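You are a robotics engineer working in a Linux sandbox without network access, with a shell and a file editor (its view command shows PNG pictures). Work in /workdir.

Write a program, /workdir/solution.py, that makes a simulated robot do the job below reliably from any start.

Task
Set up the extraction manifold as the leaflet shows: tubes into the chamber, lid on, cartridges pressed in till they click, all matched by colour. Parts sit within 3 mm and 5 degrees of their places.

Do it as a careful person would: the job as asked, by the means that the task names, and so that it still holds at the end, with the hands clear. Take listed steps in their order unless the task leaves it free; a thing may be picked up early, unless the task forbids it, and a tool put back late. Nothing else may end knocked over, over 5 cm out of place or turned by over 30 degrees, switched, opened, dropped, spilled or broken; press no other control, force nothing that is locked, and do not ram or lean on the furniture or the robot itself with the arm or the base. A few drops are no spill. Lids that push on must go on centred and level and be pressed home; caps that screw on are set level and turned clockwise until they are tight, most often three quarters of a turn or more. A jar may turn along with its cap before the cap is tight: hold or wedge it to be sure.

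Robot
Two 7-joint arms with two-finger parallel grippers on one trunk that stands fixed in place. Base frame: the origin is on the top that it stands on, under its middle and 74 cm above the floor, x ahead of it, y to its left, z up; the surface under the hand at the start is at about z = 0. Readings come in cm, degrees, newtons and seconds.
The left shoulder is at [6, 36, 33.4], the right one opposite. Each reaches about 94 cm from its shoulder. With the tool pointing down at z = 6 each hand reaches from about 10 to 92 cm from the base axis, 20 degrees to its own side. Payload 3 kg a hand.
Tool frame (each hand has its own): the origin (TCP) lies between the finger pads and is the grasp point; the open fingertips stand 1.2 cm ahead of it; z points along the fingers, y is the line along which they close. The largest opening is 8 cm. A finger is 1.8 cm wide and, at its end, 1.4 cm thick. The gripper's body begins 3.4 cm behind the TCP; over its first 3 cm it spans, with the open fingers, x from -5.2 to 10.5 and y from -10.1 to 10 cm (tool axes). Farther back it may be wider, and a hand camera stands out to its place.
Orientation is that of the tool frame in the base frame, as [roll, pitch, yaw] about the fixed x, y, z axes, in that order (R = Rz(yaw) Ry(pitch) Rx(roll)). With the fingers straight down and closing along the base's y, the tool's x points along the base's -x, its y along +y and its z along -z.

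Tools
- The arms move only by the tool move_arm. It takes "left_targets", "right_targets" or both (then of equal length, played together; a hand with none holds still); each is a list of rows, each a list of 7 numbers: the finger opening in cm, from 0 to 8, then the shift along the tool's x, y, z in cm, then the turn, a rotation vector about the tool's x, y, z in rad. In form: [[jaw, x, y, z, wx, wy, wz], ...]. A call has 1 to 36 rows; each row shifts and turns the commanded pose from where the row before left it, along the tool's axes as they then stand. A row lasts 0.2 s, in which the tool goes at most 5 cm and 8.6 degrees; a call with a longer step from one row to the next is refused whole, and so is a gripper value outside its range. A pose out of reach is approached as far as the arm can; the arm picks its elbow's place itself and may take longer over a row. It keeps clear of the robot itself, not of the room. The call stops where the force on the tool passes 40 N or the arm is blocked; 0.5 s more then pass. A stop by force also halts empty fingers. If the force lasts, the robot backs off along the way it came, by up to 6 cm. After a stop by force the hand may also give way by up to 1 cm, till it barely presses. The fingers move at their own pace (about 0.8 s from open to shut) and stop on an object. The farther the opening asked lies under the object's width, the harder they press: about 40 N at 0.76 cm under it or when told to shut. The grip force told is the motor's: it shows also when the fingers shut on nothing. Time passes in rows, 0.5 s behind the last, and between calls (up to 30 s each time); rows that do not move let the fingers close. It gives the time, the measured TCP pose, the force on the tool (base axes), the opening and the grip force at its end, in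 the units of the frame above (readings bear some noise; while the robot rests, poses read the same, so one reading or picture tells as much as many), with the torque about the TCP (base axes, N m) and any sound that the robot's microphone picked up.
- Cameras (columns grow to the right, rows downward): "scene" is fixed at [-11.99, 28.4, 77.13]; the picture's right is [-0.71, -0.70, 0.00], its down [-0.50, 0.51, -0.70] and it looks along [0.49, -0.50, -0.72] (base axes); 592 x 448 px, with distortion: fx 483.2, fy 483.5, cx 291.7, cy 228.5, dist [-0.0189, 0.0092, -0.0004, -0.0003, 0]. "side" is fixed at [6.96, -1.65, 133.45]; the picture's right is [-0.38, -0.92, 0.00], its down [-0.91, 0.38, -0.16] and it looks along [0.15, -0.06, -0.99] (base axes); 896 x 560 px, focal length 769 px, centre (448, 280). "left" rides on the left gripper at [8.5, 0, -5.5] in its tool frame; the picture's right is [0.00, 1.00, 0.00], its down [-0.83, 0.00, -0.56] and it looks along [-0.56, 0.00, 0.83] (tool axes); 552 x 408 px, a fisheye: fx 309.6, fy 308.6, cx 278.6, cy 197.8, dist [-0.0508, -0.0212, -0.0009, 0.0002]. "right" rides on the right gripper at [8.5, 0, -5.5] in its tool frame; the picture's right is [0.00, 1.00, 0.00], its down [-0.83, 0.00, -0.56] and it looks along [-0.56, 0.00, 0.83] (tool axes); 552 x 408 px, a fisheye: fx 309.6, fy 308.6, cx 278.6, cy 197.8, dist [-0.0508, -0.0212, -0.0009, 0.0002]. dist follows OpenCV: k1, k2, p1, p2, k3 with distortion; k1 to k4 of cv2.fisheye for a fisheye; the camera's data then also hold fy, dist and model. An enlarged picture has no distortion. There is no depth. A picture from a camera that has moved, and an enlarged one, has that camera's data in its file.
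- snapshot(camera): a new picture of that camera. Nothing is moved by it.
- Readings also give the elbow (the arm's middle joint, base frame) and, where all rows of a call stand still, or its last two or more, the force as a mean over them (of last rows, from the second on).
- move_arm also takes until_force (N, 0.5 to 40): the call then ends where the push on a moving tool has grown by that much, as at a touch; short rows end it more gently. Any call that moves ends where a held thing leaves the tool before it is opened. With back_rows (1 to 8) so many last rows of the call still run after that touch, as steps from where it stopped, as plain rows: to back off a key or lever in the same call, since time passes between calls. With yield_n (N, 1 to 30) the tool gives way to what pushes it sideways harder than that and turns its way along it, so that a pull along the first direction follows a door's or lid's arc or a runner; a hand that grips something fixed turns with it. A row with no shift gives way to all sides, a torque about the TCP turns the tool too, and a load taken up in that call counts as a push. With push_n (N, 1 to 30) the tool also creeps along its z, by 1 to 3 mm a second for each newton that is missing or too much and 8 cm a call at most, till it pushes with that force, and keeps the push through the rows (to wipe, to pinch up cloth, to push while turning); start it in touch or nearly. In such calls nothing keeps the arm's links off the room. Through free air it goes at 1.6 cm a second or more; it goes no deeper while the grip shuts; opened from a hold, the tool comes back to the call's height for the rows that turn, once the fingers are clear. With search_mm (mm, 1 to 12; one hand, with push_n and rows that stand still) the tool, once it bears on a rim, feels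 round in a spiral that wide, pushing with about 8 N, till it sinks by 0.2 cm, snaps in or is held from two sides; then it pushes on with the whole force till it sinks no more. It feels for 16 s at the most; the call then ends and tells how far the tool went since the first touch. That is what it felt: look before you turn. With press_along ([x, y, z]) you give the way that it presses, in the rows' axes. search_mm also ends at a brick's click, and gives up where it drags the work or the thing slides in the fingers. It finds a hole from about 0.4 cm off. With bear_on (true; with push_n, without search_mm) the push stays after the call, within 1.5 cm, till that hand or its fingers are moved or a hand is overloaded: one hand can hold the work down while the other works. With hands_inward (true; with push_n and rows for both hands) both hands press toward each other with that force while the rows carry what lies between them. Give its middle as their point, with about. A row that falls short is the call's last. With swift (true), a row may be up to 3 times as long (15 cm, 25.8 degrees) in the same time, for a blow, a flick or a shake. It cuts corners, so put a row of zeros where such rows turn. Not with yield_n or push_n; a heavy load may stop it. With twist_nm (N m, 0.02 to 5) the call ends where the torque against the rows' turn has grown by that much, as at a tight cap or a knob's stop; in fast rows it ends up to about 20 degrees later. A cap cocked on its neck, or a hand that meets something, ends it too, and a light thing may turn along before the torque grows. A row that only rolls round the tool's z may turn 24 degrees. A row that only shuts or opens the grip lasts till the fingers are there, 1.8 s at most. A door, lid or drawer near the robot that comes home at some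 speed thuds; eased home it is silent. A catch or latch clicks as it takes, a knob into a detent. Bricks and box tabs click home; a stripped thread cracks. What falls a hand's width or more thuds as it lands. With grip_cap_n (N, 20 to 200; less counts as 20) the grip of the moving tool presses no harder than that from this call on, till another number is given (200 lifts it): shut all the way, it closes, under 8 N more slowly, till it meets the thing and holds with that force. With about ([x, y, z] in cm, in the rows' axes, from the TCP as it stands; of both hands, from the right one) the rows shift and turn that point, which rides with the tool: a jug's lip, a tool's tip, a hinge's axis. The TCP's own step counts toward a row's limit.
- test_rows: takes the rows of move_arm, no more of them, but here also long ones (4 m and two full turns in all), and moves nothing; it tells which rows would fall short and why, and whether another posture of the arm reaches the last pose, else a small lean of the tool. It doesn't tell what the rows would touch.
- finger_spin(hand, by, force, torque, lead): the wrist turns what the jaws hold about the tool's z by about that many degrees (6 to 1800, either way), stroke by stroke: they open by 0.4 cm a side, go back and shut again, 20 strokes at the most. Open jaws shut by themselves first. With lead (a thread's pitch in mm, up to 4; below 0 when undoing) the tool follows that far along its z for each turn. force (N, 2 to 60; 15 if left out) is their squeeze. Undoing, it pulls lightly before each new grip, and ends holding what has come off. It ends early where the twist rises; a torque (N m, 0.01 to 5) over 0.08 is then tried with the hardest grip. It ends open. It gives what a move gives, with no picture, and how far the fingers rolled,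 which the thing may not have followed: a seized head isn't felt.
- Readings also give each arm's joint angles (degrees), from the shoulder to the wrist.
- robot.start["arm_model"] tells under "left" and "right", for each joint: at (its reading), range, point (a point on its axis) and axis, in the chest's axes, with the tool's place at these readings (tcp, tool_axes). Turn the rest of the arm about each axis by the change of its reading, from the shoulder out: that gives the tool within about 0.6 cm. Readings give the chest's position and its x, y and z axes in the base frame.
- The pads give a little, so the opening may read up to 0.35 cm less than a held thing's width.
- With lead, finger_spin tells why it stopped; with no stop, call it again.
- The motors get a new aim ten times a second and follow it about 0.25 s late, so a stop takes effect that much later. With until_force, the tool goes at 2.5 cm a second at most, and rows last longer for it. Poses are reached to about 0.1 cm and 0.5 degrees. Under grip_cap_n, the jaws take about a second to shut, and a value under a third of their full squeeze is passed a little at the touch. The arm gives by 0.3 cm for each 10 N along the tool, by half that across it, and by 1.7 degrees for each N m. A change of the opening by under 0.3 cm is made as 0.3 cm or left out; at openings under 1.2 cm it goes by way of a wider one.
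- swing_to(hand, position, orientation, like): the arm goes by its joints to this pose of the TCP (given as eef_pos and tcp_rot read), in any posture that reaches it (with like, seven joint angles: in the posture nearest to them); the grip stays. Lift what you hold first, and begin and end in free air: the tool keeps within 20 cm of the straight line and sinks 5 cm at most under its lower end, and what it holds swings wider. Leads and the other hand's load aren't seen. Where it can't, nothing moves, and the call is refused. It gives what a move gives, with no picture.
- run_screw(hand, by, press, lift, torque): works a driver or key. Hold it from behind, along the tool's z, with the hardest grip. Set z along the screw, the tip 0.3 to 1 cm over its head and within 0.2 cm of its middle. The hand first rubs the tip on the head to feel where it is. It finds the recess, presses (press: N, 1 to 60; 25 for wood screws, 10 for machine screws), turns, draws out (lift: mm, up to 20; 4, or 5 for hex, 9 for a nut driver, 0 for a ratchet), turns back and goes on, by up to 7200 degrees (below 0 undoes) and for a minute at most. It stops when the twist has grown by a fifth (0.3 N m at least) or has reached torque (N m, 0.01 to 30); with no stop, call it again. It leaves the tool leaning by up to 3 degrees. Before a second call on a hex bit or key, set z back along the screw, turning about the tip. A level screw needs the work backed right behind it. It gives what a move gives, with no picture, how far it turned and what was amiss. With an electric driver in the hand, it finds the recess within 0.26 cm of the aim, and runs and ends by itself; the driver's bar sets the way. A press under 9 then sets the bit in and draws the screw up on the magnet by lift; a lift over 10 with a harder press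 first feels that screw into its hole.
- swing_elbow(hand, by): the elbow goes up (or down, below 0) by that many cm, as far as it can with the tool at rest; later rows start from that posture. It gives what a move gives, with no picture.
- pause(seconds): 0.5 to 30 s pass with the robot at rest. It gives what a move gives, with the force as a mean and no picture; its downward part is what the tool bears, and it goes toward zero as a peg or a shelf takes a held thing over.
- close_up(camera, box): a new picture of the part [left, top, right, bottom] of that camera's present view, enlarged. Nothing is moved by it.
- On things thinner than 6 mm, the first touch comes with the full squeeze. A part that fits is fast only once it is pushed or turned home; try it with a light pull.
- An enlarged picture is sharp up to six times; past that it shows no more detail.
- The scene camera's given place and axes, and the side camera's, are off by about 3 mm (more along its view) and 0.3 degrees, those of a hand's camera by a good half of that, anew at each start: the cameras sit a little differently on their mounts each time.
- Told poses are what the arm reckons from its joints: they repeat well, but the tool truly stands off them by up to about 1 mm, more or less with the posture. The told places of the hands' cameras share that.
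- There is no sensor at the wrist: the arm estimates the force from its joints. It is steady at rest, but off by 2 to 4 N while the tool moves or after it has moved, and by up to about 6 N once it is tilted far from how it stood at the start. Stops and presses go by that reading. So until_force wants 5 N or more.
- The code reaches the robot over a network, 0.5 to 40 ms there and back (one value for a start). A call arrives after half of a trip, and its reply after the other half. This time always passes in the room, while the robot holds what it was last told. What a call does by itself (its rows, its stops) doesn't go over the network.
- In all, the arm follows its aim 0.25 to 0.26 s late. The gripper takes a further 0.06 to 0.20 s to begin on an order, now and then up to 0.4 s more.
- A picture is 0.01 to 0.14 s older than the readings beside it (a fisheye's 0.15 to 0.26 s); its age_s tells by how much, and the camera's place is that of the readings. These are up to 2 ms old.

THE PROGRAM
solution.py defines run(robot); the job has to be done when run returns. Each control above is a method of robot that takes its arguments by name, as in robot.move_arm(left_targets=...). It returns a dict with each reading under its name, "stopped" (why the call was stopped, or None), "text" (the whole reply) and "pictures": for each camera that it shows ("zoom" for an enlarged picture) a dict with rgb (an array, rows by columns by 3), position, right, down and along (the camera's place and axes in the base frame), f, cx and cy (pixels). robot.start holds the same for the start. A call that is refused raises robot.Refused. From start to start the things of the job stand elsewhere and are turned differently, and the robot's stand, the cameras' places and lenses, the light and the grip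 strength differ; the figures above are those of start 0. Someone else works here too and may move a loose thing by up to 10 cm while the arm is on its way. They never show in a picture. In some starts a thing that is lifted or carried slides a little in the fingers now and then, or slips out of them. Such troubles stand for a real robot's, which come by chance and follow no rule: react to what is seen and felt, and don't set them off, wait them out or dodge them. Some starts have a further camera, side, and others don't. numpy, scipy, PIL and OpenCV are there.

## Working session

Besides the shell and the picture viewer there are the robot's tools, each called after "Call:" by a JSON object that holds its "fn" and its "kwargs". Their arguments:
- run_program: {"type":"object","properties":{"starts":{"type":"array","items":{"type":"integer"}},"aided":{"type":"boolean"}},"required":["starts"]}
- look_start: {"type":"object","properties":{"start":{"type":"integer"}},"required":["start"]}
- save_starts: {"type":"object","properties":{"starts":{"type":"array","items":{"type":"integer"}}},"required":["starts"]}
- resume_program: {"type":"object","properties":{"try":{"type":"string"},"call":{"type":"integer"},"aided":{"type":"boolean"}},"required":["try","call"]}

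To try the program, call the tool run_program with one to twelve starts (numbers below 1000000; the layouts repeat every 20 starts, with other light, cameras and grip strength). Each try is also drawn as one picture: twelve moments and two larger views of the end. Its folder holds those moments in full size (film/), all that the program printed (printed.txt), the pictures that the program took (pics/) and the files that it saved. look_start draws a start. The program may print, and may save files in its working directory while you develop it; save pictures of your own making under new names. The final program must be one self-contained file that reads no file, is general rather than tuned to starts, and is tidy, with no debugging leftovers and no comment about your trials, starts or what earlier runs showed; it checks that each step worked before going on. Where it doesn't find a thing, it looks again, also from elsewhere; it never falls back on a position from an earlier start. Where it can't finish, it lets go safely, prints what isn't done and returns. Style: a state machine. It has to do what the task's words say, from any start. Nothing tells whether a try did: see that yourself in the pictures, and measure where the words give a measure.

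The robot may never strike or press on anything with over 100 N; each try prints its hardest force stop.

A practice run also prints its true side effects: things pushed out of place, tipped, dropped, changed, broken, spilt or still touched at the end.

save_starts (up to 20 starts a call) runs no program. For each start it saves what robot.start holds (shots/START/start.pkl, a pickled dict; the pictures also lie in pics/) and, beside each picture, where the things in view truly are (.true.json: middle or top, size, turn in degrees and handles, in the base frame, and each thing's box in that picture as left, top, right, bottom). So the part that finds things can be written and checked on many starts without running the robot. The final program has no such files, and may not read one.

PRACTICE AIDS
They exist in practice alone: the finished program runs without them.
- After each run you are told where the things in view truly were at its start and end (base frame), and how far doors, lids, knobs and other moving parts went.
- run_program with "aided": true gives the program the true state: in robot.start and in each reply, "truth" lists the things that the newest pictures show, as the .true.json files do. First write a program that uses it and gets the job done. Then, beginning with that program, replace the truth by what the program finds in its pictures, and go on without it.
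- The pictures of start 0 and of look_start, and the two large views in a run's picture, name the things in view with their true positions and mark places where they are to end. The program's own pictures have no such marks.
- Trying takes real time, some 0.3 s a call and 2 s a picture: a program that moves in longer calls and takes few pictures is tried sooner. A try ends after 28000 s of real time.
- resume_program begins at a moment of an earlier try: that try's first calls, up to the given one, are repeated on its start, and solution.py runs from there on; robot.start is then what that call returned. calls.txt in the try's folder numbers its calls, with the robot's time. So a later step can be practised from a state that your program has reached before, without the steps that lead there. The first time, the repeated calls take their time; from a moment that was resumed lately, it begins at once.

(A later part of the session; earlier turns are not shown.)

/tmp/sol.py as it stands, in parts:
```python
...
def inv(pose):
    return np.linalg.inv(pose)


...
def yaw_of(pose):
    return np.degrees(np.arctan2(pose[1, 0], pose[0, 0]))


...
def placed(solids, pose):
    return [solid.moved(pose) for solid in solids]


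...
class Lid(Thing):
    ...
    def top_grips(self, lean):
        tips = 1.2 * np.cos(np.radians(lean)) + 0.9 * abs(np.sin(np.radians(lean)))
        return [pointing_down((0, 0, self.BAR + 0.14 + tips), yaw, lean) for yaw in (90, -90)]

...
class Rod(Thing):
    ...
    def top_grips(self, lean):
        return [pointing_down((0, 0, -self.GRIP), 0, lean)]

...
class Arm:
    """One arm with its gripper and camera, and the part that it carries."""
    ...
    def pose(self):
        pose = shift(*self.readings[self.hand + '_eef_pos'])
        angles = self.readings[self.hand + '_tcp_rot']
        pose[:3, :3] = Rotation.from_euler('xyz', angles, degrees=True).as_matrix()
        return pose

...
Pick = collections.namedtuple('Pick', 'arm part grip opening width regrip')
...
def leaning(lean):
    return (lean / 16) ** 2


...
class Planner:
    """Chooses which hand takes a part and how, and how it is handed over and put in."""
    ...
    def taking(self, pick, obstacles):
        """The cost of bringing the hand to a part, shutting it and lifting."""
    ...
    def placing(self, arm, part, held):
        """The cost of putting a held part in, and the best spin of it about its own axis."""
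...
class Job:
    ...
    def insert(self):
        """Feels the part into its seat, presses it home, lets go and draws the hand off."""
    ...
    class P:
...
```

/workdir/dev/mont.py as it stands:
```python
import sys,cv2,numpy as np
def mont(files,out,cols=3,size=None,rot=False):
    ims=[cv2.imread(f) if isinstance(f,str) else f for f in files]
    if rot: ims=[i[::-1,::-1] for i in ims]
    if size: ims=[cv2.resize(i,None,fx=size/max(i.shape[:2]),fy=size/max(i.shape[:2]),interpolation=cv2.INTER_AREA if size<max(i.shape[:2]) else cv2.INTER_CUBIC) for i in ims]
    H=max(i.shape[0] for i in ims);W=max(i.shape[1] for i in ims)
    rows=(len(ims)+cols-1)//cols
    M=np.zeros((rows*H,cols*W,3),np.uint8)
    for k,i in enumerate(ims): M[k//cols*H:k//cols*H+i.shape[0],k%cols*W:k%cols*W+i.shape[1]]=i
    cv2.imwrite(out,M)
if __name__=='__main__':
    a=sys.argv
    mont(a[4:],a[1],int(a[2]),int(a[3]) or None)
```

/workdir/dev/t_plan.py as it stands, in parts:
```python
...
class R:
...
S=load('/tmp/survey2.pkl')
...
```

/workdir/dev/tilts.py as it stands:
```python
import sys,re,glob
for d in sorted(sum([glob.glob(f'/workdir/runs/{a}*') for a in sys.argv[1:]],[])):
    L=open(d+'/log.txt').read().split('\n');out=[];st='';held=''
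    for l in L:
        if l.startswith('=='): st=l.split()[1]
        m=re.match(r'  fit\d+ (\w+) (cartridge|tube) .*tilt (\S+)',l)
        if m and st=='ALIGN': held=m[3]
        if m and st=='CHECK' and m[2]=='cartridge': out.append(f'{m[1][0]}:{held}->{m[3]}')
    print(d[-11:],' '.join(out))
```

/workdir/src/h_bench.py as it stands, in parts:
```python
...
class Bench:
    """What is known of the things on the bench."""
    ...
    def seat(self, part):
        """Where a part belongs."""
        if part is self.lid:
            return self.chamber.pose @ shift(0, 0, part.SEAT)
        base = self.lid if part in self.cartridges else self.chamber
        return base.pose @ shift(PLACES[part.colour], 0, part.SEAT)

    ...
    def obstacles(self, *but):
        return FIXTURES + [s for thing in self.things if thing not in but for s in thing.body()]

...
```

```bash
cd /workdir && awk '/== ALIGN red cartridge/{f=1} f{print} /== CHECK red cartridge/{if(f) exit}' runs/024_start6/log.txt | cut -c1-200 | head -70
```

```text
== ALIGN red cartridge #345 real 746
   #346 t615 r  n30  [ 40.8  -52.4   63.88] F [0.1, 1.0, -0.6] w 3.24 q[-3,-31,-14,105,-9,96,8]  
  POSTURE want [-25. -30.   0. 105.   0.  95.   0.] got [ -3. -31. -14. 105.  -9.  96.   8.] [40.96 -52.30 63.95|z 0.157 -0.073 -0.98|yaw 155.0] off 0.2/0
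   #347 t618 l  n14  [34.58 -7.35 26.96] F [1.3, -1.0, 1.5] w 1.56 q[-33,-15,87,128,18,54,78]  
  POSTURE want [ 40.  -1.  17. 129.   0.  52.  91.] got [-33. -15.  87. 128.  18.  54.  78.] [34.53 -7.29 27.00|z 0.000 0.000 -1.00|yaw -145.4] off 0.1/0
  fit99 red cartridge p[349] share 0.75 hits 62 moved 0.00/0.0 [34.55 -7.33 28.30|z -0.000 -0.005 1.00|yaw 34.5] ERR [-0.05 -0.01 -0.05] tilt 0.3/0
  inhand x -0.03 z -0.00 turned 0.1
  fit100 lid p[349] share 0.93 hits 89 moved 0.03/0.1 [31.11 -2.33 8.98|z -0.000 -0.000 1.00|yaw 124.5] ERR [ 0.01  0.07 -0.02] tilt 0.0/0
   #351 t624 l  n17 {'until_force': 9} [34.54 -7.3  19.  ] F [0.8, -1.9, 2.2] w 1.56   
  fit101 red cartridge p[353] share 0.82 hits 65 moved 0.00/0.0 [34.57 -7.28 20.34|z -0.022 -0.021 1.00|yaw 34.5] ERR [ 0.05  0.09 -0.01] tilt 1.8/0
  inhand x -0.04 z +0.02 turned 1.4
  fit102 lid p[353] share 0.92 hits 88 moved 0.02/0.1 [31.12 -2.35 8.99|z -0.000 -0.000 1.00|yaw 124.4] ERR [ 0.02  0.05 -0.01] tilt 0.0/0
   #354 t626 l  n2 {'until_force': 9} [34.42 -7.33 18.99] F [0.3, -1.1, 1.8] w 1.52   
  fit103 red cartridge p[356] share 0.80 hits 63 moved 0.00/0.0 [34.48 -7.29 20.31|z 0.000 0.014 1.00|yaw 34.4] ERR [ 0.07  0.06 -0.04] tilt 0.8/2
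  inhand x -0.06 z +0.03 turned 1.2
  fit104 lid p[356] share 0.92 hits 85 moved 0.05/0.0 [31.10 -2.40 8.98|z -0.000 -0.000 1.00|yaw 124.4] ERR [ 0.    0.   -0.02] tilt 0.0/0
== INSERT red cartridge #356 real 771
  height 1.28
   #357 t630 l  n23 {'until_force': 6} [34.42 -7.35 18.53] F [0.7, -1.3, 1.8] w 1.52  stopped in row 11 (left hand): the force on the tool changed by as much as was asked; the commanded pose now l 
  height 0.82
  height 0.82
   #358 t634 l  n34 {'until_force': 32} [34.44 -7.45 18.51] F [1.6, -2.1, 2.4] w 1.52  stopped in row 18 (left hand): the force on the tool changed by as much as was asked; the commanded pose now l 
  height 0.80
   #359 t635 l  n3  [34.28 -7.39 18.77] F [2.7, -2.7, -0.2] w 1.52   
  height 1.06
   #360 t637 l  n20 {'until_force': 6} [34.23 -7.32 18.52] F [3.0, -2.6, 1.1] w 1.52  stopped in row 5 (left hand): the force on the tool changed by as much as was asked; the commanded pose now li 
  height 0.81
  height 0.81
   #361 t641 l  n34 {'until_force': 32} [34.21 -7.47 18.51] F [2.2, -2.1, 1.2] w 1.52  stopped in row 17 (left hand): the force on the tool changed by as much as was asked; the commanded pose now l 
  height 0.80
   #362 t642 l  n3  [34.55 -7.17 18.72] F [1.2, -1.8, 0.6] w 1.52   
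  height 1.01
   #363 t644 l  n19 {'until_force': 6} [34.6  -7.2  18.31] F [1.4, -1.3, 1.7] w 1.52  stopped in row 10 (left hand): the force on the tool changed by as much as was asked; the commanded pose now l 
  height 0.60
  height 0.60
   #364 t650 l  n31 {'until_force': 32} [34.62 -7.29 17.61] F [1.5, -2.6, 1.6] w 1.52  stopped in row 27 (left hand): the force on the tool changed by as much as was asked; the commanded pose now l sn
   #365 t651 l  n1  [34.49 -7.2  17.55] F [1.4, -2.9, 0.6] w 2.85   
   #366 t653 l  n7 {'until_force': 9} [34.5  -7.22 21.14] F [0.4, -2.7, 0.6] w 2.85   
== CHECK red cartridge #366 real 814
```

```bash
cd /workdir && for f in runs/019_start{0,5,8} runs/021_start{11,18,19,3,4,7}; do echo "## $f"; grep -A4 search_mm $f/log.txt | grep -v "^--" | cut -c1-210 | grep -E "search_mm|height" | head -8; done; python3 dev/tilts.py 019 021
```

```text
## runs/019_start0
   #232 t397 l  n3 {'push_n': 20, 'search_mm': 3.5, 'press_along': [-0.02617694830787316, -0.003489455256164607, 0.9996512347210413]} [ 38.89 -15.19  18.06] F [-1.2, 4.1, 1.8] w 1.44  stopped in row 3 (left han
  height 0.45
  height 0.45
   #268 t474 l  n3 {'push_n': 20, 'search_mm': 3.5, 'press_along': [-0.012217000835247169, -0.003490390906723276, 0.9999192777729159]} [ 34.88 -14.72  17.84] F [-0.3, 2.2, -0.1] w 1.54  stopped in row 3 (left h
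  height 0.25
  height 0.25
   #314 t562 l  n3 {'push_n': 20, 'search_mm': 3.5, 'press_along': [-0.1925219665259075, -0.0034253506263131027, 0.9812866856215287]} [ 31.17 -14.72  17.66] F [0.0, 2.7, -0.5] w 1.54  stopped in row 3 (left han
  height 0.01
## runs/019_start5
   #259 t436 l  n3 {'push_n': 20, 'search_mm': 3.5, 'press_along': [-0.013962180339145272, 0.006980579792697838, 0.9998781570901202]} [28.41  6.05 17.82] F [2.5, -1.3, -1.2] w 1.45  stopped in row 3 (left hand)
  height 0.19
  height 0.19
   #293 t500 r  n3 {'push_n': 20, 'search_mm': 3.5, 'press_along': [-0.003490651415223732, 0.005235931932136362, 0.9999801999887294]} [24.73  7.51 17.47] F [0.3, -0.4, 2.3] w 1.45  stopped in row 3 (right hand)
  height -0.14
   #350 t629 r  n3 {'push_n': 20, 'search_mm': 3.5, 'press_along': [0.0017453283658983097, 1.2252311278839589e-16, 0.999998476913288]} [35.98  3.03 17.79] F [-4.2, 3.5, 8.4] w 1.45   
  height 0.22
  height 0.22
## runs/019_start8
   #334 t602 l  n3 {'push_n': 20, 'search_mm': 3.5, 'press_along': [-0.017452406437283515, 0.008725206404749636, 0.9998096240198645]} [35.56  2.72 17.89] F [0.8, -0.7, -0.7] w 1.44  stopped in row 3 (left hand)
  height 0.35
  height 0.35
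## runs/021_start11
   #247 t381 l  n3 {'push_n': 20, 'search_mm': 3.5, 'press_along': [-0.18395135061272017, 0.00514661393677109, 0.9829218753149925]} [ 17.83 -10.36  17.46] F [1.0, -0.7, -0.6] w 1.45  stopped in row 3 (left hand
  height -0.11
  height -0.11
  height -0.12
## runs/021_start18
   #243 t376 l  n3 {'push_n': 20, 'search_mm': 3.5, 'press_along': [-0.02268733357278135, -1.2294167075602578e-16, 0.9997426093226983]} [25.96 -3.31 17.57] F [-0.2, 1.1, 0.8] w 1.54  stopped in row 3 (left hand
   #433 t761 r  n3 {'push_n': 20, 'search_mm': 3.5, 'press_along': [-0.18051914525055995, 0.003433305146568373, 0.983565478559398]} [25.53 -7.61 17.61] F [-0.8, -1.5, 3.9] w 1.52  stopped in row 3 (right hand):
## runs/021_start19
   #322 t520 r  n3 {'push_n': 20, 'search_mm': 3.5, 'press_along': [-0.005235963831419577, 0.006981164600572869, 0.9999619232868695]} [20.84  9.03 17.39] F [-0.7, -0.7, 4.6] w 1.44  stopped in row 3 (right hand
   #541 t988 l  n3 {'push_n': 20, 'search_mm': 3.5, 'press_along': [0.0069812602979615525, -1.2203415915698835e-16, 0.9999756307053949]} [31.26  2.18 17.59] F [0.2, -2.2, 2.1] w 1.44  stopped in row 3 (left han
## runs/021_start3
   #238 t366 l  n3 {'push_n': 20, 'search_mm': 3.5, 'press_along': [0.1702094991660326, -1.2006664533725345e-16, 0.9854078984834903]} [25.47  4.46 17.44] F [-2.2, 0.6, 1.7] w 1.45  stopped in row 3 (left hand):
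   #272 t433 l  n3 {'push_n': 20, 'search_mm': 3.5, 'press_along': [-0.01919744239968967, -0.008724927303661567, 0.9997776422029333]} [28.6   6.43 17.47] F [4.7, -2.1, 5.0] w 1.45   
  height -0.08
  height -0.08
   #325 t546 r  n3 {'push_n': 20, 'search_mm': 3.5, 'press_along': [-0.029666244085110757, -0.0017445601772797237, 0.9995583377030429]} [32.03  8.36 17.3 ] F [3.9, 1.0, 2.0] w 1.56  stopped in row 3 (right hand
   #377 t641 l  n3 {'push_n': 20, 'search_mm': 3.5, 'press_along': [-0.052335956242943855, 0.05922509625214353, 0.996871774932996]} [32.14  8.12 17.38] F [1.7, 0.1, 5.6] w 1.45   
  height -0.36
  height -0.36
## runs/021_start4
   #234 t395 l  n3 {'push_n': 20, 'search_mm': 3.5, 'press_along': [-0.01570731731182068, 0.0017451130490691385, 0.9998751095828478]} [23.52 -4.64 17.47] F [-0.5, -3.4, 0.6] w 1.54  stopped in row 3 (left hand)
   #268 t457 l  n3 {'push_n': 20, 'search_mm': 3.5, 'press_along': [-0.020942419883356957, -0.005234815498026479, 0.9997669787286089]} [26.55 -7.4  17.47] F [-1.0, -0.6, 3.5] w 1.45  stopped in row 3 (left hand
   #345 t640 l  n3 {'push_n': 20, 'search_mm': 3.5, 'press_along': [-0.033155178388526274, -0.0017443688121863514, 0.9994486936924135]} [ 29.02 -10.07  17.94] F [-0.6, -2.2, 1.8] w 1.45  stopped in row 3 (left 
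  height 0.30
  height 0.30
## runs/021_start7
   #271 t431 l  n3 {'push_n': 20, 'search_mm': 3.5, 'press_along': [8.273019208385411e-20, -0.0034906514152236367, 0.9999939076577903]} [25.24 -0.71 17.47] F [0.5, -0.6, 2.6] w 1.44  stopped in row 3 (left hand
/019_start0 b:0.9/3->3.0/3 g:2.1/1->1.0/1 y:0.9/1->0.4/0 r:0.5/1->1.0/1
019_start10 
/019_start5 y:0.2/1->0.5/0 g:0.4/1->1.5/1 b:0.9/1->1.1/1 r:1.1/1->1.5/1
/019_start8 b:0.8/1->2.2/2 g:0.1/1->1.1/1 y:0.7/1->1.2/1 r:0.1/3->1.8/1
021_start11 
021_start18 y:0.0/1->1.5/1 b:0.2/1->0.4/0 g:0.2/1->1.8/2 r:0.4/1->1.6/1
021_start19 g:0.4/1->0.4/0 y:0.5/1->2.1/2 r:0.7/2->2.3/3 b:0.2/1->0.7/0
/021_start2 g:0.4/2->1.4/2 y:0.2/1->0.5/0 b:0.1/1->0.5/0 r:0.5/0->0.4/1
/021_start3 g:0.8/1->5.1/4 y:0.5/1->2.2/2 r:0.7/2->4.9/5
/021_start4 b:0.2/1->1.1/1 g:0.3/2->2.1/2 y:0.2/1->0.5/0 r:0.5/1->0.6/1
/021_start6 
/021_start7 b:0.3/0->0.8/1 g:2.0/1->2.0/2 r:0.3/1->0.9/1 y:0.1/1->0.3/0
```

```bash
cd /workdir && awk '/== INSPECT lid/{f=1} f{print}' runs/024_start11/log.txt | cut -c1-220 | head -42
```

```text
== INSPECT lid #175 real 361
   #176 t279 l  n15  [ 27.6  -37.81  15.23] F [2.1, 1.3, -0.1] w 7.98 q[40,72,65,61,-58,77,-101]  
   #177 t280 l  n2  [ 27.65 -37.8   15.26] F [1.9, 1.6, -0.5] w 7.98   
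  POSTURE want [  75.   60.    3.   52.   -2.   68. -112.] got [  40.   72.   65.   61.  -58.   77. -101.] [24.57 -40.86 14.89|z -0.009 -0.009 -1.00|yaw -9.1] off 4.4/6
   #178 t281 l  n2  [ 27.65 -37.8   15.26] F [1.8, 1.6, -0.6] w 7.98   
   #179 t282 l  n3  [ 27.6  -37.77  25.28] F [2.9, 1.3, -1.6] w 7.98   
!! TROUBLE inspect the left hand does not get where it is needed
== RECOVER lid #179 real 365
   #180 t283 l  n4  [ 27.85 -37.65  28.79] F [2.0, 1.5, -2.0] w 7.98   
   #181 t291 l  n36  [40.58 52.4  63.84] F [0.8, 0.0, -1.5] w 7.98 q[-62,-34,21,105,15,98,-14]  
  POSTURE want [-25. -30.   0. 105.   0.  95.   0.] got [-62. -34.  21. 105.  15.  98. -14.] [40.95 52.30 63.94|z 0.157 0.073 -0.98|yaw -155.0] off 0.4/1
   #182 t293 l swing_to n0 {'hand': 'left', 'position': [40.94888653300104, 52.29693343432848, 63.94152563452613], 'orientation': [179.99999999999997, 9.999999999999975, -155.0], 'like': [-25.0, -30.0, 0.0, 105.0, 0.0, 9
== CHOOSE lid #182 real 371
  pick lid left tilt 0 depth -4.0 open 6.6 regrip False [25.00 -37.93 4.94|z -0.009 -0.009 -1.00|yaw -9.1]
== INSPECT lid #182 real 371
   #183 t300 l  n36  [ 38.11 -35.23  22.99] F [1.4, 0.1, -0.7] w 7.98 q[48,56,34,55,-29,75,-90]  
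   #184 t303 l  n6  [ 28.57 -39.7   17.42] F [2.0, 0.3, -1.9] w 7.98   
   #185 t304 l  n2  [ 28.6  -39.69  17.41] F [2.3, 0.3, -1.8] w 7.98   
  POSTURE want [  75.   60.    3.   52.   -2.   68. -112.] got [ 46.  77.  71.  49. -67.  84. -91.] [24.57 -40.86 14.89|z -0.009 -0.009 -1.00|yaw -9.1] off 4.9/7
   #186 t304 l  n2  [ 28.6  -39.69  17.41] F [2.3, 0.4, -1.9] w 7.98   
   #187 t306 l  n3  [ 28.61 -39.64  27.47] F [1.5, -0.3, -2.4] w 7.98   
!! TROUBLE inspect the left hand does not get where it is needed
== RECOVER lid #187 real 379
   #188 t307 l  n4  [ 28.38 -39.35  30.92] F [0.2, 0.4, -0.6] w 7.98   
   #189 t314 l  n34  [41.17 52.29 63.97] F [0.5, 0.0, -0.4] w 7.98 q[-67,-35,25,104,18,98,-16]  
  POSTURE want [-25. -30.   0. 105.   0.  95.   0.] got [-67. -35.  25. 104.  18.  98. -16.] [40.95 52.30 63.94|z 0.157 0.073 -0.98|yaw -155.0] off 0.2/0
   #190 t316 l swing_to n0 {'hand': 'left', 'position': [40.94888653300104, 52.29693343432848, 63.94152563452613], 'orientation': [179.99999999999997, 9.999999999999975, -155.0], 'like': [-25.0, -30.0, 0.0, 105.0, 0.0, 9
== CHOOSE lid #190 real 385
  pick lid left tilt 0 depth -4.0 open 6.6 regrip False [25.00 -37.93 4.94|z -0.009 -0.009 -1.00|yaw -9.1]
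== INSPECT lid #190 real 385
   #191 t324 l  n36  [ 38.   -35.13  22.78] F [2.2, 0.9, -0.5] w 7.98 q[48,55,34,56,-29,74,-90]  
   #192 t327 l  n6  [ 28.42 -39.53  17.19] F [0.9, 0.7, -1.1] w 7.98   
   #193 t328 l  n2  [ 28.44 -39.52  17.19] F [0.9, 0.4, -1.1] w 7.98   
   #194 t329 l swing_elbow n0 {'hand': 'left', 'by': 6.816134866603967} [ 28.44 -39.52  17.2 ] F [0.8, 0.6, -1.0] w 7.98 q[43,87,91,51,-88,92,-89]  
  POSTURE want [  75.   60.    3.   52.   -2.   68. -112.] got [ 43.  87.  91.  51. -88.  92. -89.] [24.57 -40.86 14.89|z -0.009 -0.009 -1.00|yaw -9.1] off 4.7/6
   #195 t329 l  n2  [ 28.44 -39.52  17.19] F [0.8, 0.6, -1.1] w 7.98   
   #196 t330 l  n3  [ 28.44 -39.53  27.18] F [1.0, 0.2, -0.6] w 7.98   
!! TROUBLE inspect the left hand does not get where it is needed
== RECOVER lid #196 real 393
   #197 t332 l  n4  [ 28.43 -39.31  30.7 ] F [1.6, -0.5, -0.8] w 7.98   
   #198 t340 l  n36  [40.91 52.   64.03] F [1.8, -0.4, -0.4] w 7.98 q[3,-32,-17,105,-11,96,11]  
  POSTURE want [-25. -30.   0. 105.   0.  95.   0.] got [  3. -32. -17. 105. -11.  96.  11.] [40.95 52.30 63.94|z 0.157 0.073 -0.98|yaw -155.0] off 0.3/0
```

```bash
cd /workdir && awk '/== INSPECT lid/{f=1} f{print}' runs/021_start11/log.txt | cut -c1-200 | head -34; grep -n "read" -A14 runs/024_start11/log.txt | head -16; cat dev/t_plan.py dev/exp_reach.py
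```

```text
== INSPECT lid #178 real 399
   #179 t285 l  n15  [ 26.35 -39.44  14.86] F [1.7, 2.5, -1.6] w 8.0 q[60,60,26,57,-21,68,-109]  
  POSTURE want [  75.   60.    2.   52.   -2.   68. -112.] got [  60.   60.   26.   57.  -21.   68. -109.] [24.56 -40.87 14.87|z -0.002 -0.008 -1.00|yaw -9.1] off 2.3/3
   #182 t288 l  n2  [ 25.81 -33.    14.87] F [2.9, 0.8, -1.7] w 8.0   
  POSTURE want [  72.   41.    3.   85.   -2.   53. -114.] got [ 44.  49.  40.  84. -35.  59. -97.] [25.83 -32.97 14.80|z -0.002 -0.008 -1.00|yaw -9.1] off 0.1/0
  fit44 lid p[181, 184] share 0.95 hits 250 moved 0.16/0.1 [24.87 -37.91 0.77|z 0.001 0.001 1.00|yaw -99.0] ERR [-0.02 -0.01 -0.03] tilt 0.1/0
  pick lid left tilt 0 depth -4.0 open 6.6 regrip False [24.88 -37.91 4.74|z -0.001 -0.001 -1.00|yaw -9.0]
== FETCH lid #184 real 404
   #185 t290 l  n2  [ 24.92 -37.81  12.79] F [1.1, -0.1, 0.0] w 6.59   
  POSTURE want [  73.   53.    3.   68.   -3.   60. -112.] got [ 44.  70.  59.  64. -57.  74. -92.] [24.88 -37.91 12.81|z -0.001 -0.001 -1.00|yaw -9.0] off 0.1/0
   #187 t293 l  n10 {'until_force': 9} [ 24.84 -37.97   8.24] F [2.2, 0.2, -0.6] w 6.59   
  fit45 lid p[189] share 0.98 hits 127 moved 0.07/0.1 [24.88 -37.86 0.75|z 0.001 0.000 1.00|yaw -99.0] ERR [-0.02  0.04 -0.05] tilt 0.1/0
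  fit46 lid p[181, 184, 189] share 0.95 hits 371 moved 0.05/0.1 [24.88 -37.90 0.77|z 0.002 -0.000 1.00|yaw -99.0] ERR [-0.02  0.   -0.03] tilt 0.1/0
   #190 t296 l  n8 {'until_force': 9} [ 24.92 -37.9    4.77] F [1.8, -0.4, 0.7] w 6.59   
   #191 t298 l  n1 {'grip_cap_n': 20} [ 24.92 -37.89   4.77] F [3.5, 0.5, -1.3] w 5.38   
   #192 t299 l  n1 {'grip_cap_n': 200} [ 24.92 -37.89   4.77] F [3.7, 1.7, -1.1] w 5.38   
   #193 t300 l  n6  [ 24.9  -37.93   7.79] F [1.4, 1.9, -3.9] w 5.38   
   #194 t302 l  n6  [ 24.91 -37.87  15.57] F [0.8, 0.4, -3.1] w 5.38   
== CHOOSE lid #194 real 416
== ALIGN lid #194 real 416
   #195 t303 l  n17  [ 24.89 -37.87  15.6 ] F [1.1, 0.2, -3.0] w 5.38 q[41,71,65,64,-61,78,-91]  
   #196 t304 l swing_elbow n0 {'hand': 'left', 'by': 24.974575074421267} [ 24.88 -37.88  15.6 ] F [1.2, 0.3, -2.9] w 5.38 q[41,71,65,64,-61,78,-91]  
  POSTURE want [  59.   -4.    9.  139.    1.   45. -183.] got [ 41.  71.  65.  64. -61.  78. -91.] [24.11 -8.18 23.48|z -0.005 0.002 -1.00|yaw -69.8] off 30.7/61
   #197 t306 l  n8  [24.1  -8.24 23.5 ] F [2.4, 0.3, -3.4] w 5.38 q[-21,60,98,134,-62,75,-139]  
  fit47 lid p[199] share 0.88 hits 111 moved 0.00/0.0 [24.09 -8.20 19.51|z 0.004 -0.020 1.00|yaw -159.7] ERR [ 0.    0.07 -0.09] tilt 1.2/0
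  inhand x -0.01 z -0.00 turned 0.9
  fit48 chamber p[199] share 0.93 hits 154 moved 0.05/0.1 [24.03 -8.12 -0.03|z 0.001 -0.001 1.00|yaw -159.7] ERR [-0.11  0.06 -0.03] tilt 0.1/0
   #201 t312 l  n19 {'until_force': 9} [23.96 -8.1  14.51] F [1.0, 0.4, -3.0] w 5.38   
  fit49 lid p[203] share 0.87 hits 108 moved 0.00/0.0 [23.96 -8.09 10.53|z 0.006 -0.005 1.00|yaw -159.6] ERR [-0.03 -0.   -0.07] tilt 0.5/1
  inhand x -0.02 z -0.00 turned 1.1
   #204 t314 l  n2 {'until_force': 9} [23.98 -8.08 14.52] F [1.8, 0.0, -1.6] w 5.38   
  fit50 lid p[206] share 0.86 hits 107 moved 0.00/0.0 [23.98 -8.10 10.54|z 0.000 0.001 1.00|yaw -159.6] ERR [-0.01 -0.   -0.06] tilt 0.0/1
  inhand x -0.02 z -0.01 turned 1.1
== INSERT lid #206 real 432
22:  read [9, 12, 15, 18, 24, 27, 30, 33] 79s
23-     chamber [24.22 -8.31 0.16|z -0.005 -0.001 1.00|yaw -159.9]
24-     leaflet [47.82 0.00 0.00|z 0.000 0.000 1.00|yaw 0.0]
25-     tray [26.59 -38.13 -0.08|z 0.000 0.003 1.00|yaw 80.8]
26-     tube holder [23.18 11.23 0.03|z 0.001 0.001 1.00|yaw 86.6]
27-     blue tube [22.96 9.06 8.47|z -0.017 0.004 1.00|yaw 0.0]
28-     green tube [23.51 17.83 8.44|z -0.017 0.023 1.00|yaw 0.0]
29-     yellow tube [22.72 4.68 8.50|z -0.001 -0.003 1.00|yaw 0.0]
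30-     red tube [23.25 13.43 8.46|z -0.012 0.003 1.00|yaw 0.0]
31-     lid [24.97 -37.97 0.97|z 0.009 0.009 1.00|yaw -99.1]
32-     blue cartridge [32.75 -32.56 8.44|z -0.024 -0.004 1.00|yaw -0.0]
33-     green cartridge [31.99 -36.86 8.46|z -0.018 0.032 1.00|yaw 0.0]
34-     yellow cartridge [31.29 -41.22 8.43|z -0.003 0.000 1.00|yaw 0.0]
35-     red cartridge [30.59 -45.56 8.50|z -0.004 0.014 1.00|yaw 0.0]
36-== CHOOSE  #33 real 114
import sys;sys.path.insert(0,'/workdir/dev')
from lib import *
import time
class R:
    def __init__(s,n): s.start=load(f'/workdir/shots/{n}/start.pkl')
S=load('/tmp/survey2.pkl')
def desc(pick):
    if pick is None:return 'NONE'
    g=pick.grip;m=inv(g)[:3,2]
    return f"{pick.arm.hand[0]}{np.degrees(np.arctan2(-m[0],-m[2])):.0f}"+('' if from_the_top(g) else f"/d{-g[2,3]:.1f}/b{np.hypot(*g[:2,3]):.2f}/o{pick.opening}/r{tilt_between(pick.part.pose@g,turn('x',180)):.0f}")+('/REGRIP' if pick.regrip else '')
def setpose(arm,T):
    arm.readings[arm.hand+'_eef_pos']=T[:3,3];arm.readings[arm.hand+'_tcp_rot']=Rotation.from_matrix(T[:3,:3]).as_euler('xyz',degrees=True)
def one(s,change=None):
    t0=time.time();b=Bench();r=R(s%20);rd=dict(r.start);arms=[Arm(r,h,rd) for h in('right','left')];P=Planner(b,arms)
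    for t in b.things: t.pose=S[s%20][t.name][0]
    b.leaflet.solids=S[s%20]['leaflet'][1];o=[s];n=0
    if change and not change(b,s):return
    while b.due():
        due=b.due();st=[p for p in due if p.pose[2,2]>.8]
        res=[(P.pick(p),p) for p in (st[:1] or due)]
        (c,pick),p=min(res,key=lambda x:x[0][0])
        if c>4 or not st: o.append(f'{p.name[0]}{p.name.split()[-1][0].upper()}:{desc(pick)}={c:.1f}')
        if pick and pick.regrip and n<5:
            n+=1;a=pick.arm;a.part=p;a.held=inv(pick.grip);setpose(a,p.pose@pick.grip);rd[a.hand+'_grip_width']=pick.width
            T=P.clear_spot(a);a.part=None;o.append('NOSPOT' if T is None else f'->({T[0,3]:.0f},{T[1,3]:.0f})')
            if T is not None: p.pose=T@a.held;continue
        p.pose=b.seat(p);b.done.add(p);b.placed.add(p)
    print(*o,round(time.time()-t0),flush=True)
if __name__=='__main__':
    from multiprocessing import Pool
    Pool(2).map(one,[int(a) for a in sys.argv[1:]] or range(20),1)

import pickle, time, re
def run(robot):
    job = Job(robot); job.prepare(); right, left = job.arms
    def test(arm, poses):
        rows, at = [], arm.pose
        for g in poses: rows.append([8.0, *step_between(at, g).tolist()]); at = g
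        return robot.test_rows(**{arm.hand + '_targets': rows})['text']
    out = open('out.txt', 'w')
    def scan(arm, tag, leans, zs, yaws):
        for yaw in yaws:
            job.pilot.travel(arm, pointing_down((36, -14, 20) if arm is left else (40, -33, 20), yaw), alone=False)
            for z in zs:
                for lean in leans:
                    res = []
                    for a in (-10, 15, 35, 55):
                        rs = np.arange(29, 13, -0.5); u = np.array([np.cos(np.radians(a)), np.sin(np.radians(a))])
                        ps = [pointing_down((*([6, -36] + r * u), z), yaw, lean if abs(yaw) > 90 else -lean) for r in rs]
                        t = test(arm, [blend(arm.pose, ps[0], 0.5)] + ps); m = re.search(r'short: row (\d+)', t)
                        res.append((f"{rs[max(int(m[1]) - 3, 0)]:.1f}" + ('J' if 'joint' in t else 'S' if 'stretch' in t else 'B')) if m else 'all')
                    print(tag, 'yaw', yaw, 'z', z, 'out', lean, *res, file=out, flush=True)
    scan(left, 'L rest', (0, 10), (4.9, 16), (0, 170))
    for q in ([20, -45, 0, 60, 0, 95, 0], [-70, -30, 0, 105, 0, 95, 0]):
        job.pilot.park(left); q = np.array(q, float)
        p = right.kinematics.chain(q)[0]
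        right.swing(p, q); print(right.joints, file=out)
        scan(left, f'L {q[0]}', (0,), (4.9, 16), (0, 170))
    job.pilot.park(left); right.swing(right.kinematics.chain(RESTING)[0], RESTING)
    scan(right, 'R', (0, 10, 20, 30), (2, 7, 16), (0,))
```

```bash
cd /workdir && export OMP_NUM_THREADS=1 OPENBLAS_NUM_THREADS=1 && cat dev/lib.py && cat > /tmp/lidplan.py <<'E'
import sys;sys.path.insert(0,'/workdir/dev')
from t_plan import *
for s in range(20):
    b=Bench();r=R(s);rd=dict(r.start);arms=[Arm(r,h,rd) for h in('right','left')];P=Planner(b,arms)
    for t in b.things: t.pose=S[s][t.name][0]
    b.leaflet.solids=S[s]['leaflet'][1]
    for p in b.tubes: p.pose=b.seat(p);b.done.add(p);b.placed.add(p)
    L=b.lid;o=[]
    for a in arms:
        best=[]
        for lean in (0,-10,10,-20,20,-30):
            for g in L.top_grips(lean):
                pl=P.placing(a,L,inv(g))[0]; tk=P.taking(Pick(a,L,g,6.6,5.4,False),b.obstacles(L))
                best.append((pl+tk+leaning(lean),pl,tk,lean))
        m=min(best);o.append(f"{a.hand[0]} {m[0]:.1f} (minplace {min(x[1] for x in best):.1f} mintake {min(x[2] for x in best):.1f})")
    print(s,L.pose[:2,3].round(),round(yaw_of(L.pose)),'tray',b.tray.pose[:2,3].round(),'ch',b.chamber.pose[:2,3].round(),round(yaw_of(b.chamber.pose)),*o)
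E
python3 /tmp/lidplan.py
```

```text
import glob,pickle,sys,os
sys.path.insert(0,'/workdir/dev')
for _f in sorted(glob.glob('/workdir/src/*.py')): exec(compile(open(_f).read(),_f,'exec'))
from mont import mont
np.set_printoptions(precision=3,suppress=True,linewidth=170)
def load(f): return pickle.load(open(f,'rb'))
MOUNT=shift(8.5,0,-5.5)@turn('y',-34.2)@turn('z',90)
def draw(p,items,scale=1,crop=None):
    im=np.clip(p.rgb[:,:,::-1],0,255).astype(np.uint8)
    im=cv2.resize(im,None,fx=scale,fy=scale,interpolation=cv2.INTER_CUBIC);U=[]
    for thing,pose in items:
        t=p.trace(thing,pose,())
        if not len(t[0]):continue
        u=(p.project(t[0])+.5)*scale;U.append(u)
        for a in u: cv2.circle(im,(int(a[0]*4-2),int(a[1]*4-2)),4,(255,0,255),-1,cv2.LINE_AA,2)
    if crop and U:
        U=np.vstack(U);c=(U.min(0)+U.max(0))/2;r=np.ptp(U,axis=0).max()/2*1.3+10
        im=cv2.resize(cv2.getRectSubPix(im,(int(2*r),int(2*r)),tuple(c)),(crop,crop),interpolation=cv2.INTER_CUBIC)
    return im
def tool_of(read,h):
    T=shift(*read[h+'_eef_pos']);T[:3,:3]=Rotation.from_euler('xyz',read[h+'_tcp_rot'],degrees=True).as_matrix();return T
_M=load('/workdir/dev/mounts.pkl')
def gains_of(s,h):
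    return 140/np.median(np.vstack([load(f'/workdir/data/{s}/z{h}{k}.pkl')['pic']['rgb'].reshape(-1,3)[::7] for k in range(3)]),0)
_G={}
def pic(s,n):
    d=load(f'/workdir/data/{s}/{n}.pkl');h=d['hand'][0]
    if (s,h) not in _G:_G[s,h]=gains_of(s,h)
    return Picture(d['pic'],d['tool']@_M[s,h],_G[s,h],placed(finger_solids(d['jaw']),d['tool']))
def truth(s):
    T={}
    for n in('zr0','zr1','zr2','zl0','zl1','zl2','t0'):
        t=load(f'/workdir/data/{s}/{n}.pkl')['truth']
        for k in set(x['name'] for x in t):
            v=[x for x in t if x['name']==k]
            if len(v)>len(T.get(k,[])):T[k]=v
    return T
def rundir(a): return sorted(glob.glob(f'/workdir/runs/{a}*'))[0]
def rpic(d,n):
    x=load(f'{d}/p{n}.pkl');data=dict(x['data'],rgb=cv2.imdecode(x['jpg'],1))
    p=Picture(data,x['pose'],x['gains'],[Solid(*s) for s in x['blockers']]);p.truth=data['truth'];return p
def thing_of(name):
    return {t.name:t for t in Bench().things}[name]
0 [ 29. -33.] -109 tray [ 30. -33.] ch [ 33. -15.] -1 r inf (minplace 0.0 mintake inf) l 2.0 (minplace 0.1 mintake 1.5)
1 [ 28. -19.] -87 tray [ 30. -19.] ch [28.  7.] 60 r inf (minplace 0.0 mintake inf) l 0.8 (minplace 0.0 mintake 0.3)
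2 [ 24. -29.] 81 tray [ 27. -25.] ch [31.  1.] -153 r inf (minplace 0.0 mintake inf) l 2.0 (minplace 0.0 mintake 1.9)
3 [ 23. -22.] -86 tray [ 24. -22.] ch [27.  6.] -151 r inf (minplace 0.0 mintake inf) l 1.1 (minplace 0.0 mintake 0.6)
4 [ 23. -31.] -83 tray [ 25. -31.] ch [28. -8.] 135 r inf (minplace 0.1 mintake inf) l 3.0 (minplace 0.0 mintake 2.6)
5 [ 29. -15.] -98 tray [ 30. -15.] ch [30.  5.] 158 r 4.1 (minplace 0.0 mintake 4.1) l 0.3 (minplace 0.1 mintake 0.2)
6 [ 24. -26.] -88 tray [ 26. -25.] ch [31. -2.] 124 r 8.0 (minplace 0.0 mintake 2.9) l 0.8 (minplace 0.0 mintake 0.8)
7 [ 23. -26.] -73 tray [ 24. -25.] ch [27.  0.] -155 r inf (minplace 0.1 mintake inf) l 1.9 (minplace 0.0 mintake 1.9)
8 [ 28. -20.] -85 tray [ 30. -20.] ch [34.  3.] 162 r inf (minplace 0.0 mintake inf) l 0.5 (minplace 0.0 mintake 0.4)
9 [ 23. -29.] -72 tray [ 25. -28.] ch [28. -4.] -23 r inf (minplace 0.0 mintake inf) l 2.0 (minplace 0.0 mintake 2.0)
10 [ 27. -30.] -89 tray [ 29. -30.] ch [34. -6.] 88 r inf (minplace 0.0 mintake inf) l 1.6 (minplace 0.0 mintake 1.2)
11 [ 25. -38.] -100 tray [ 27. -38.] ch [24. -8.] -160 r inf (minplace 0.1 mintake inf) l 3.0 (minplace 0.0 mintake 3.0)
12 [ 24. -26.] -94 tray [ 25. -26.] ch [27. -1.] 50 r inf (minplace 0.1 mintake inf) l 2.0 (minplace 0.0 mintake 2.0)
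13 [ 23. -20.] -101 tray [ 24. -20.] ch [32.  6.] -138 r inf (minplace 0.0 mintake inf) l 0.6 (minplace 0.0 mintake 0.6)
14 [ 22. -25.] -85 tray [ 24. -25.] ch [30. -4.] 162 r inf (minplace 0.0 mintake inf) l 5.5 (minplace 0.0 mintake 2.2)
15 [ 23. -15.] -89 tray [ 24. -15.] ch [25. 10.] -97 r inf (minplace 0.0 mintake inf) l 2.6 (minplace 0.1 mintake 0.2)
16 [ 23. -31.] 81 tray [ 26. -32.] ch [26. -3.] 171 r inf (minplace 0.0 mintake inf) l 2.2 (minplace 0.0 mintake 2.2)
17 [ 27. -27.] -87 tray [ 29. -27.] ch [29. -3.] 21 r inf (minplace 0.1 mintake inf) l 1.4 (minplace 0.0 mintake 1.0)
18 [ 25. -26.] -84 tray [ 27. -26.] ch [26. -1.] 86 r inf (minplace 0.1 mintake inf) l 1.6 (minplace 0.1 mintake 1.0)
19 [ 23. -20.] -95 tray [ 24. -20.] ch [26.  5.] -32 r inf (minplace 0.0 mintake inf) l 1.3 (minplace 0.1 mintake 0.5)
```

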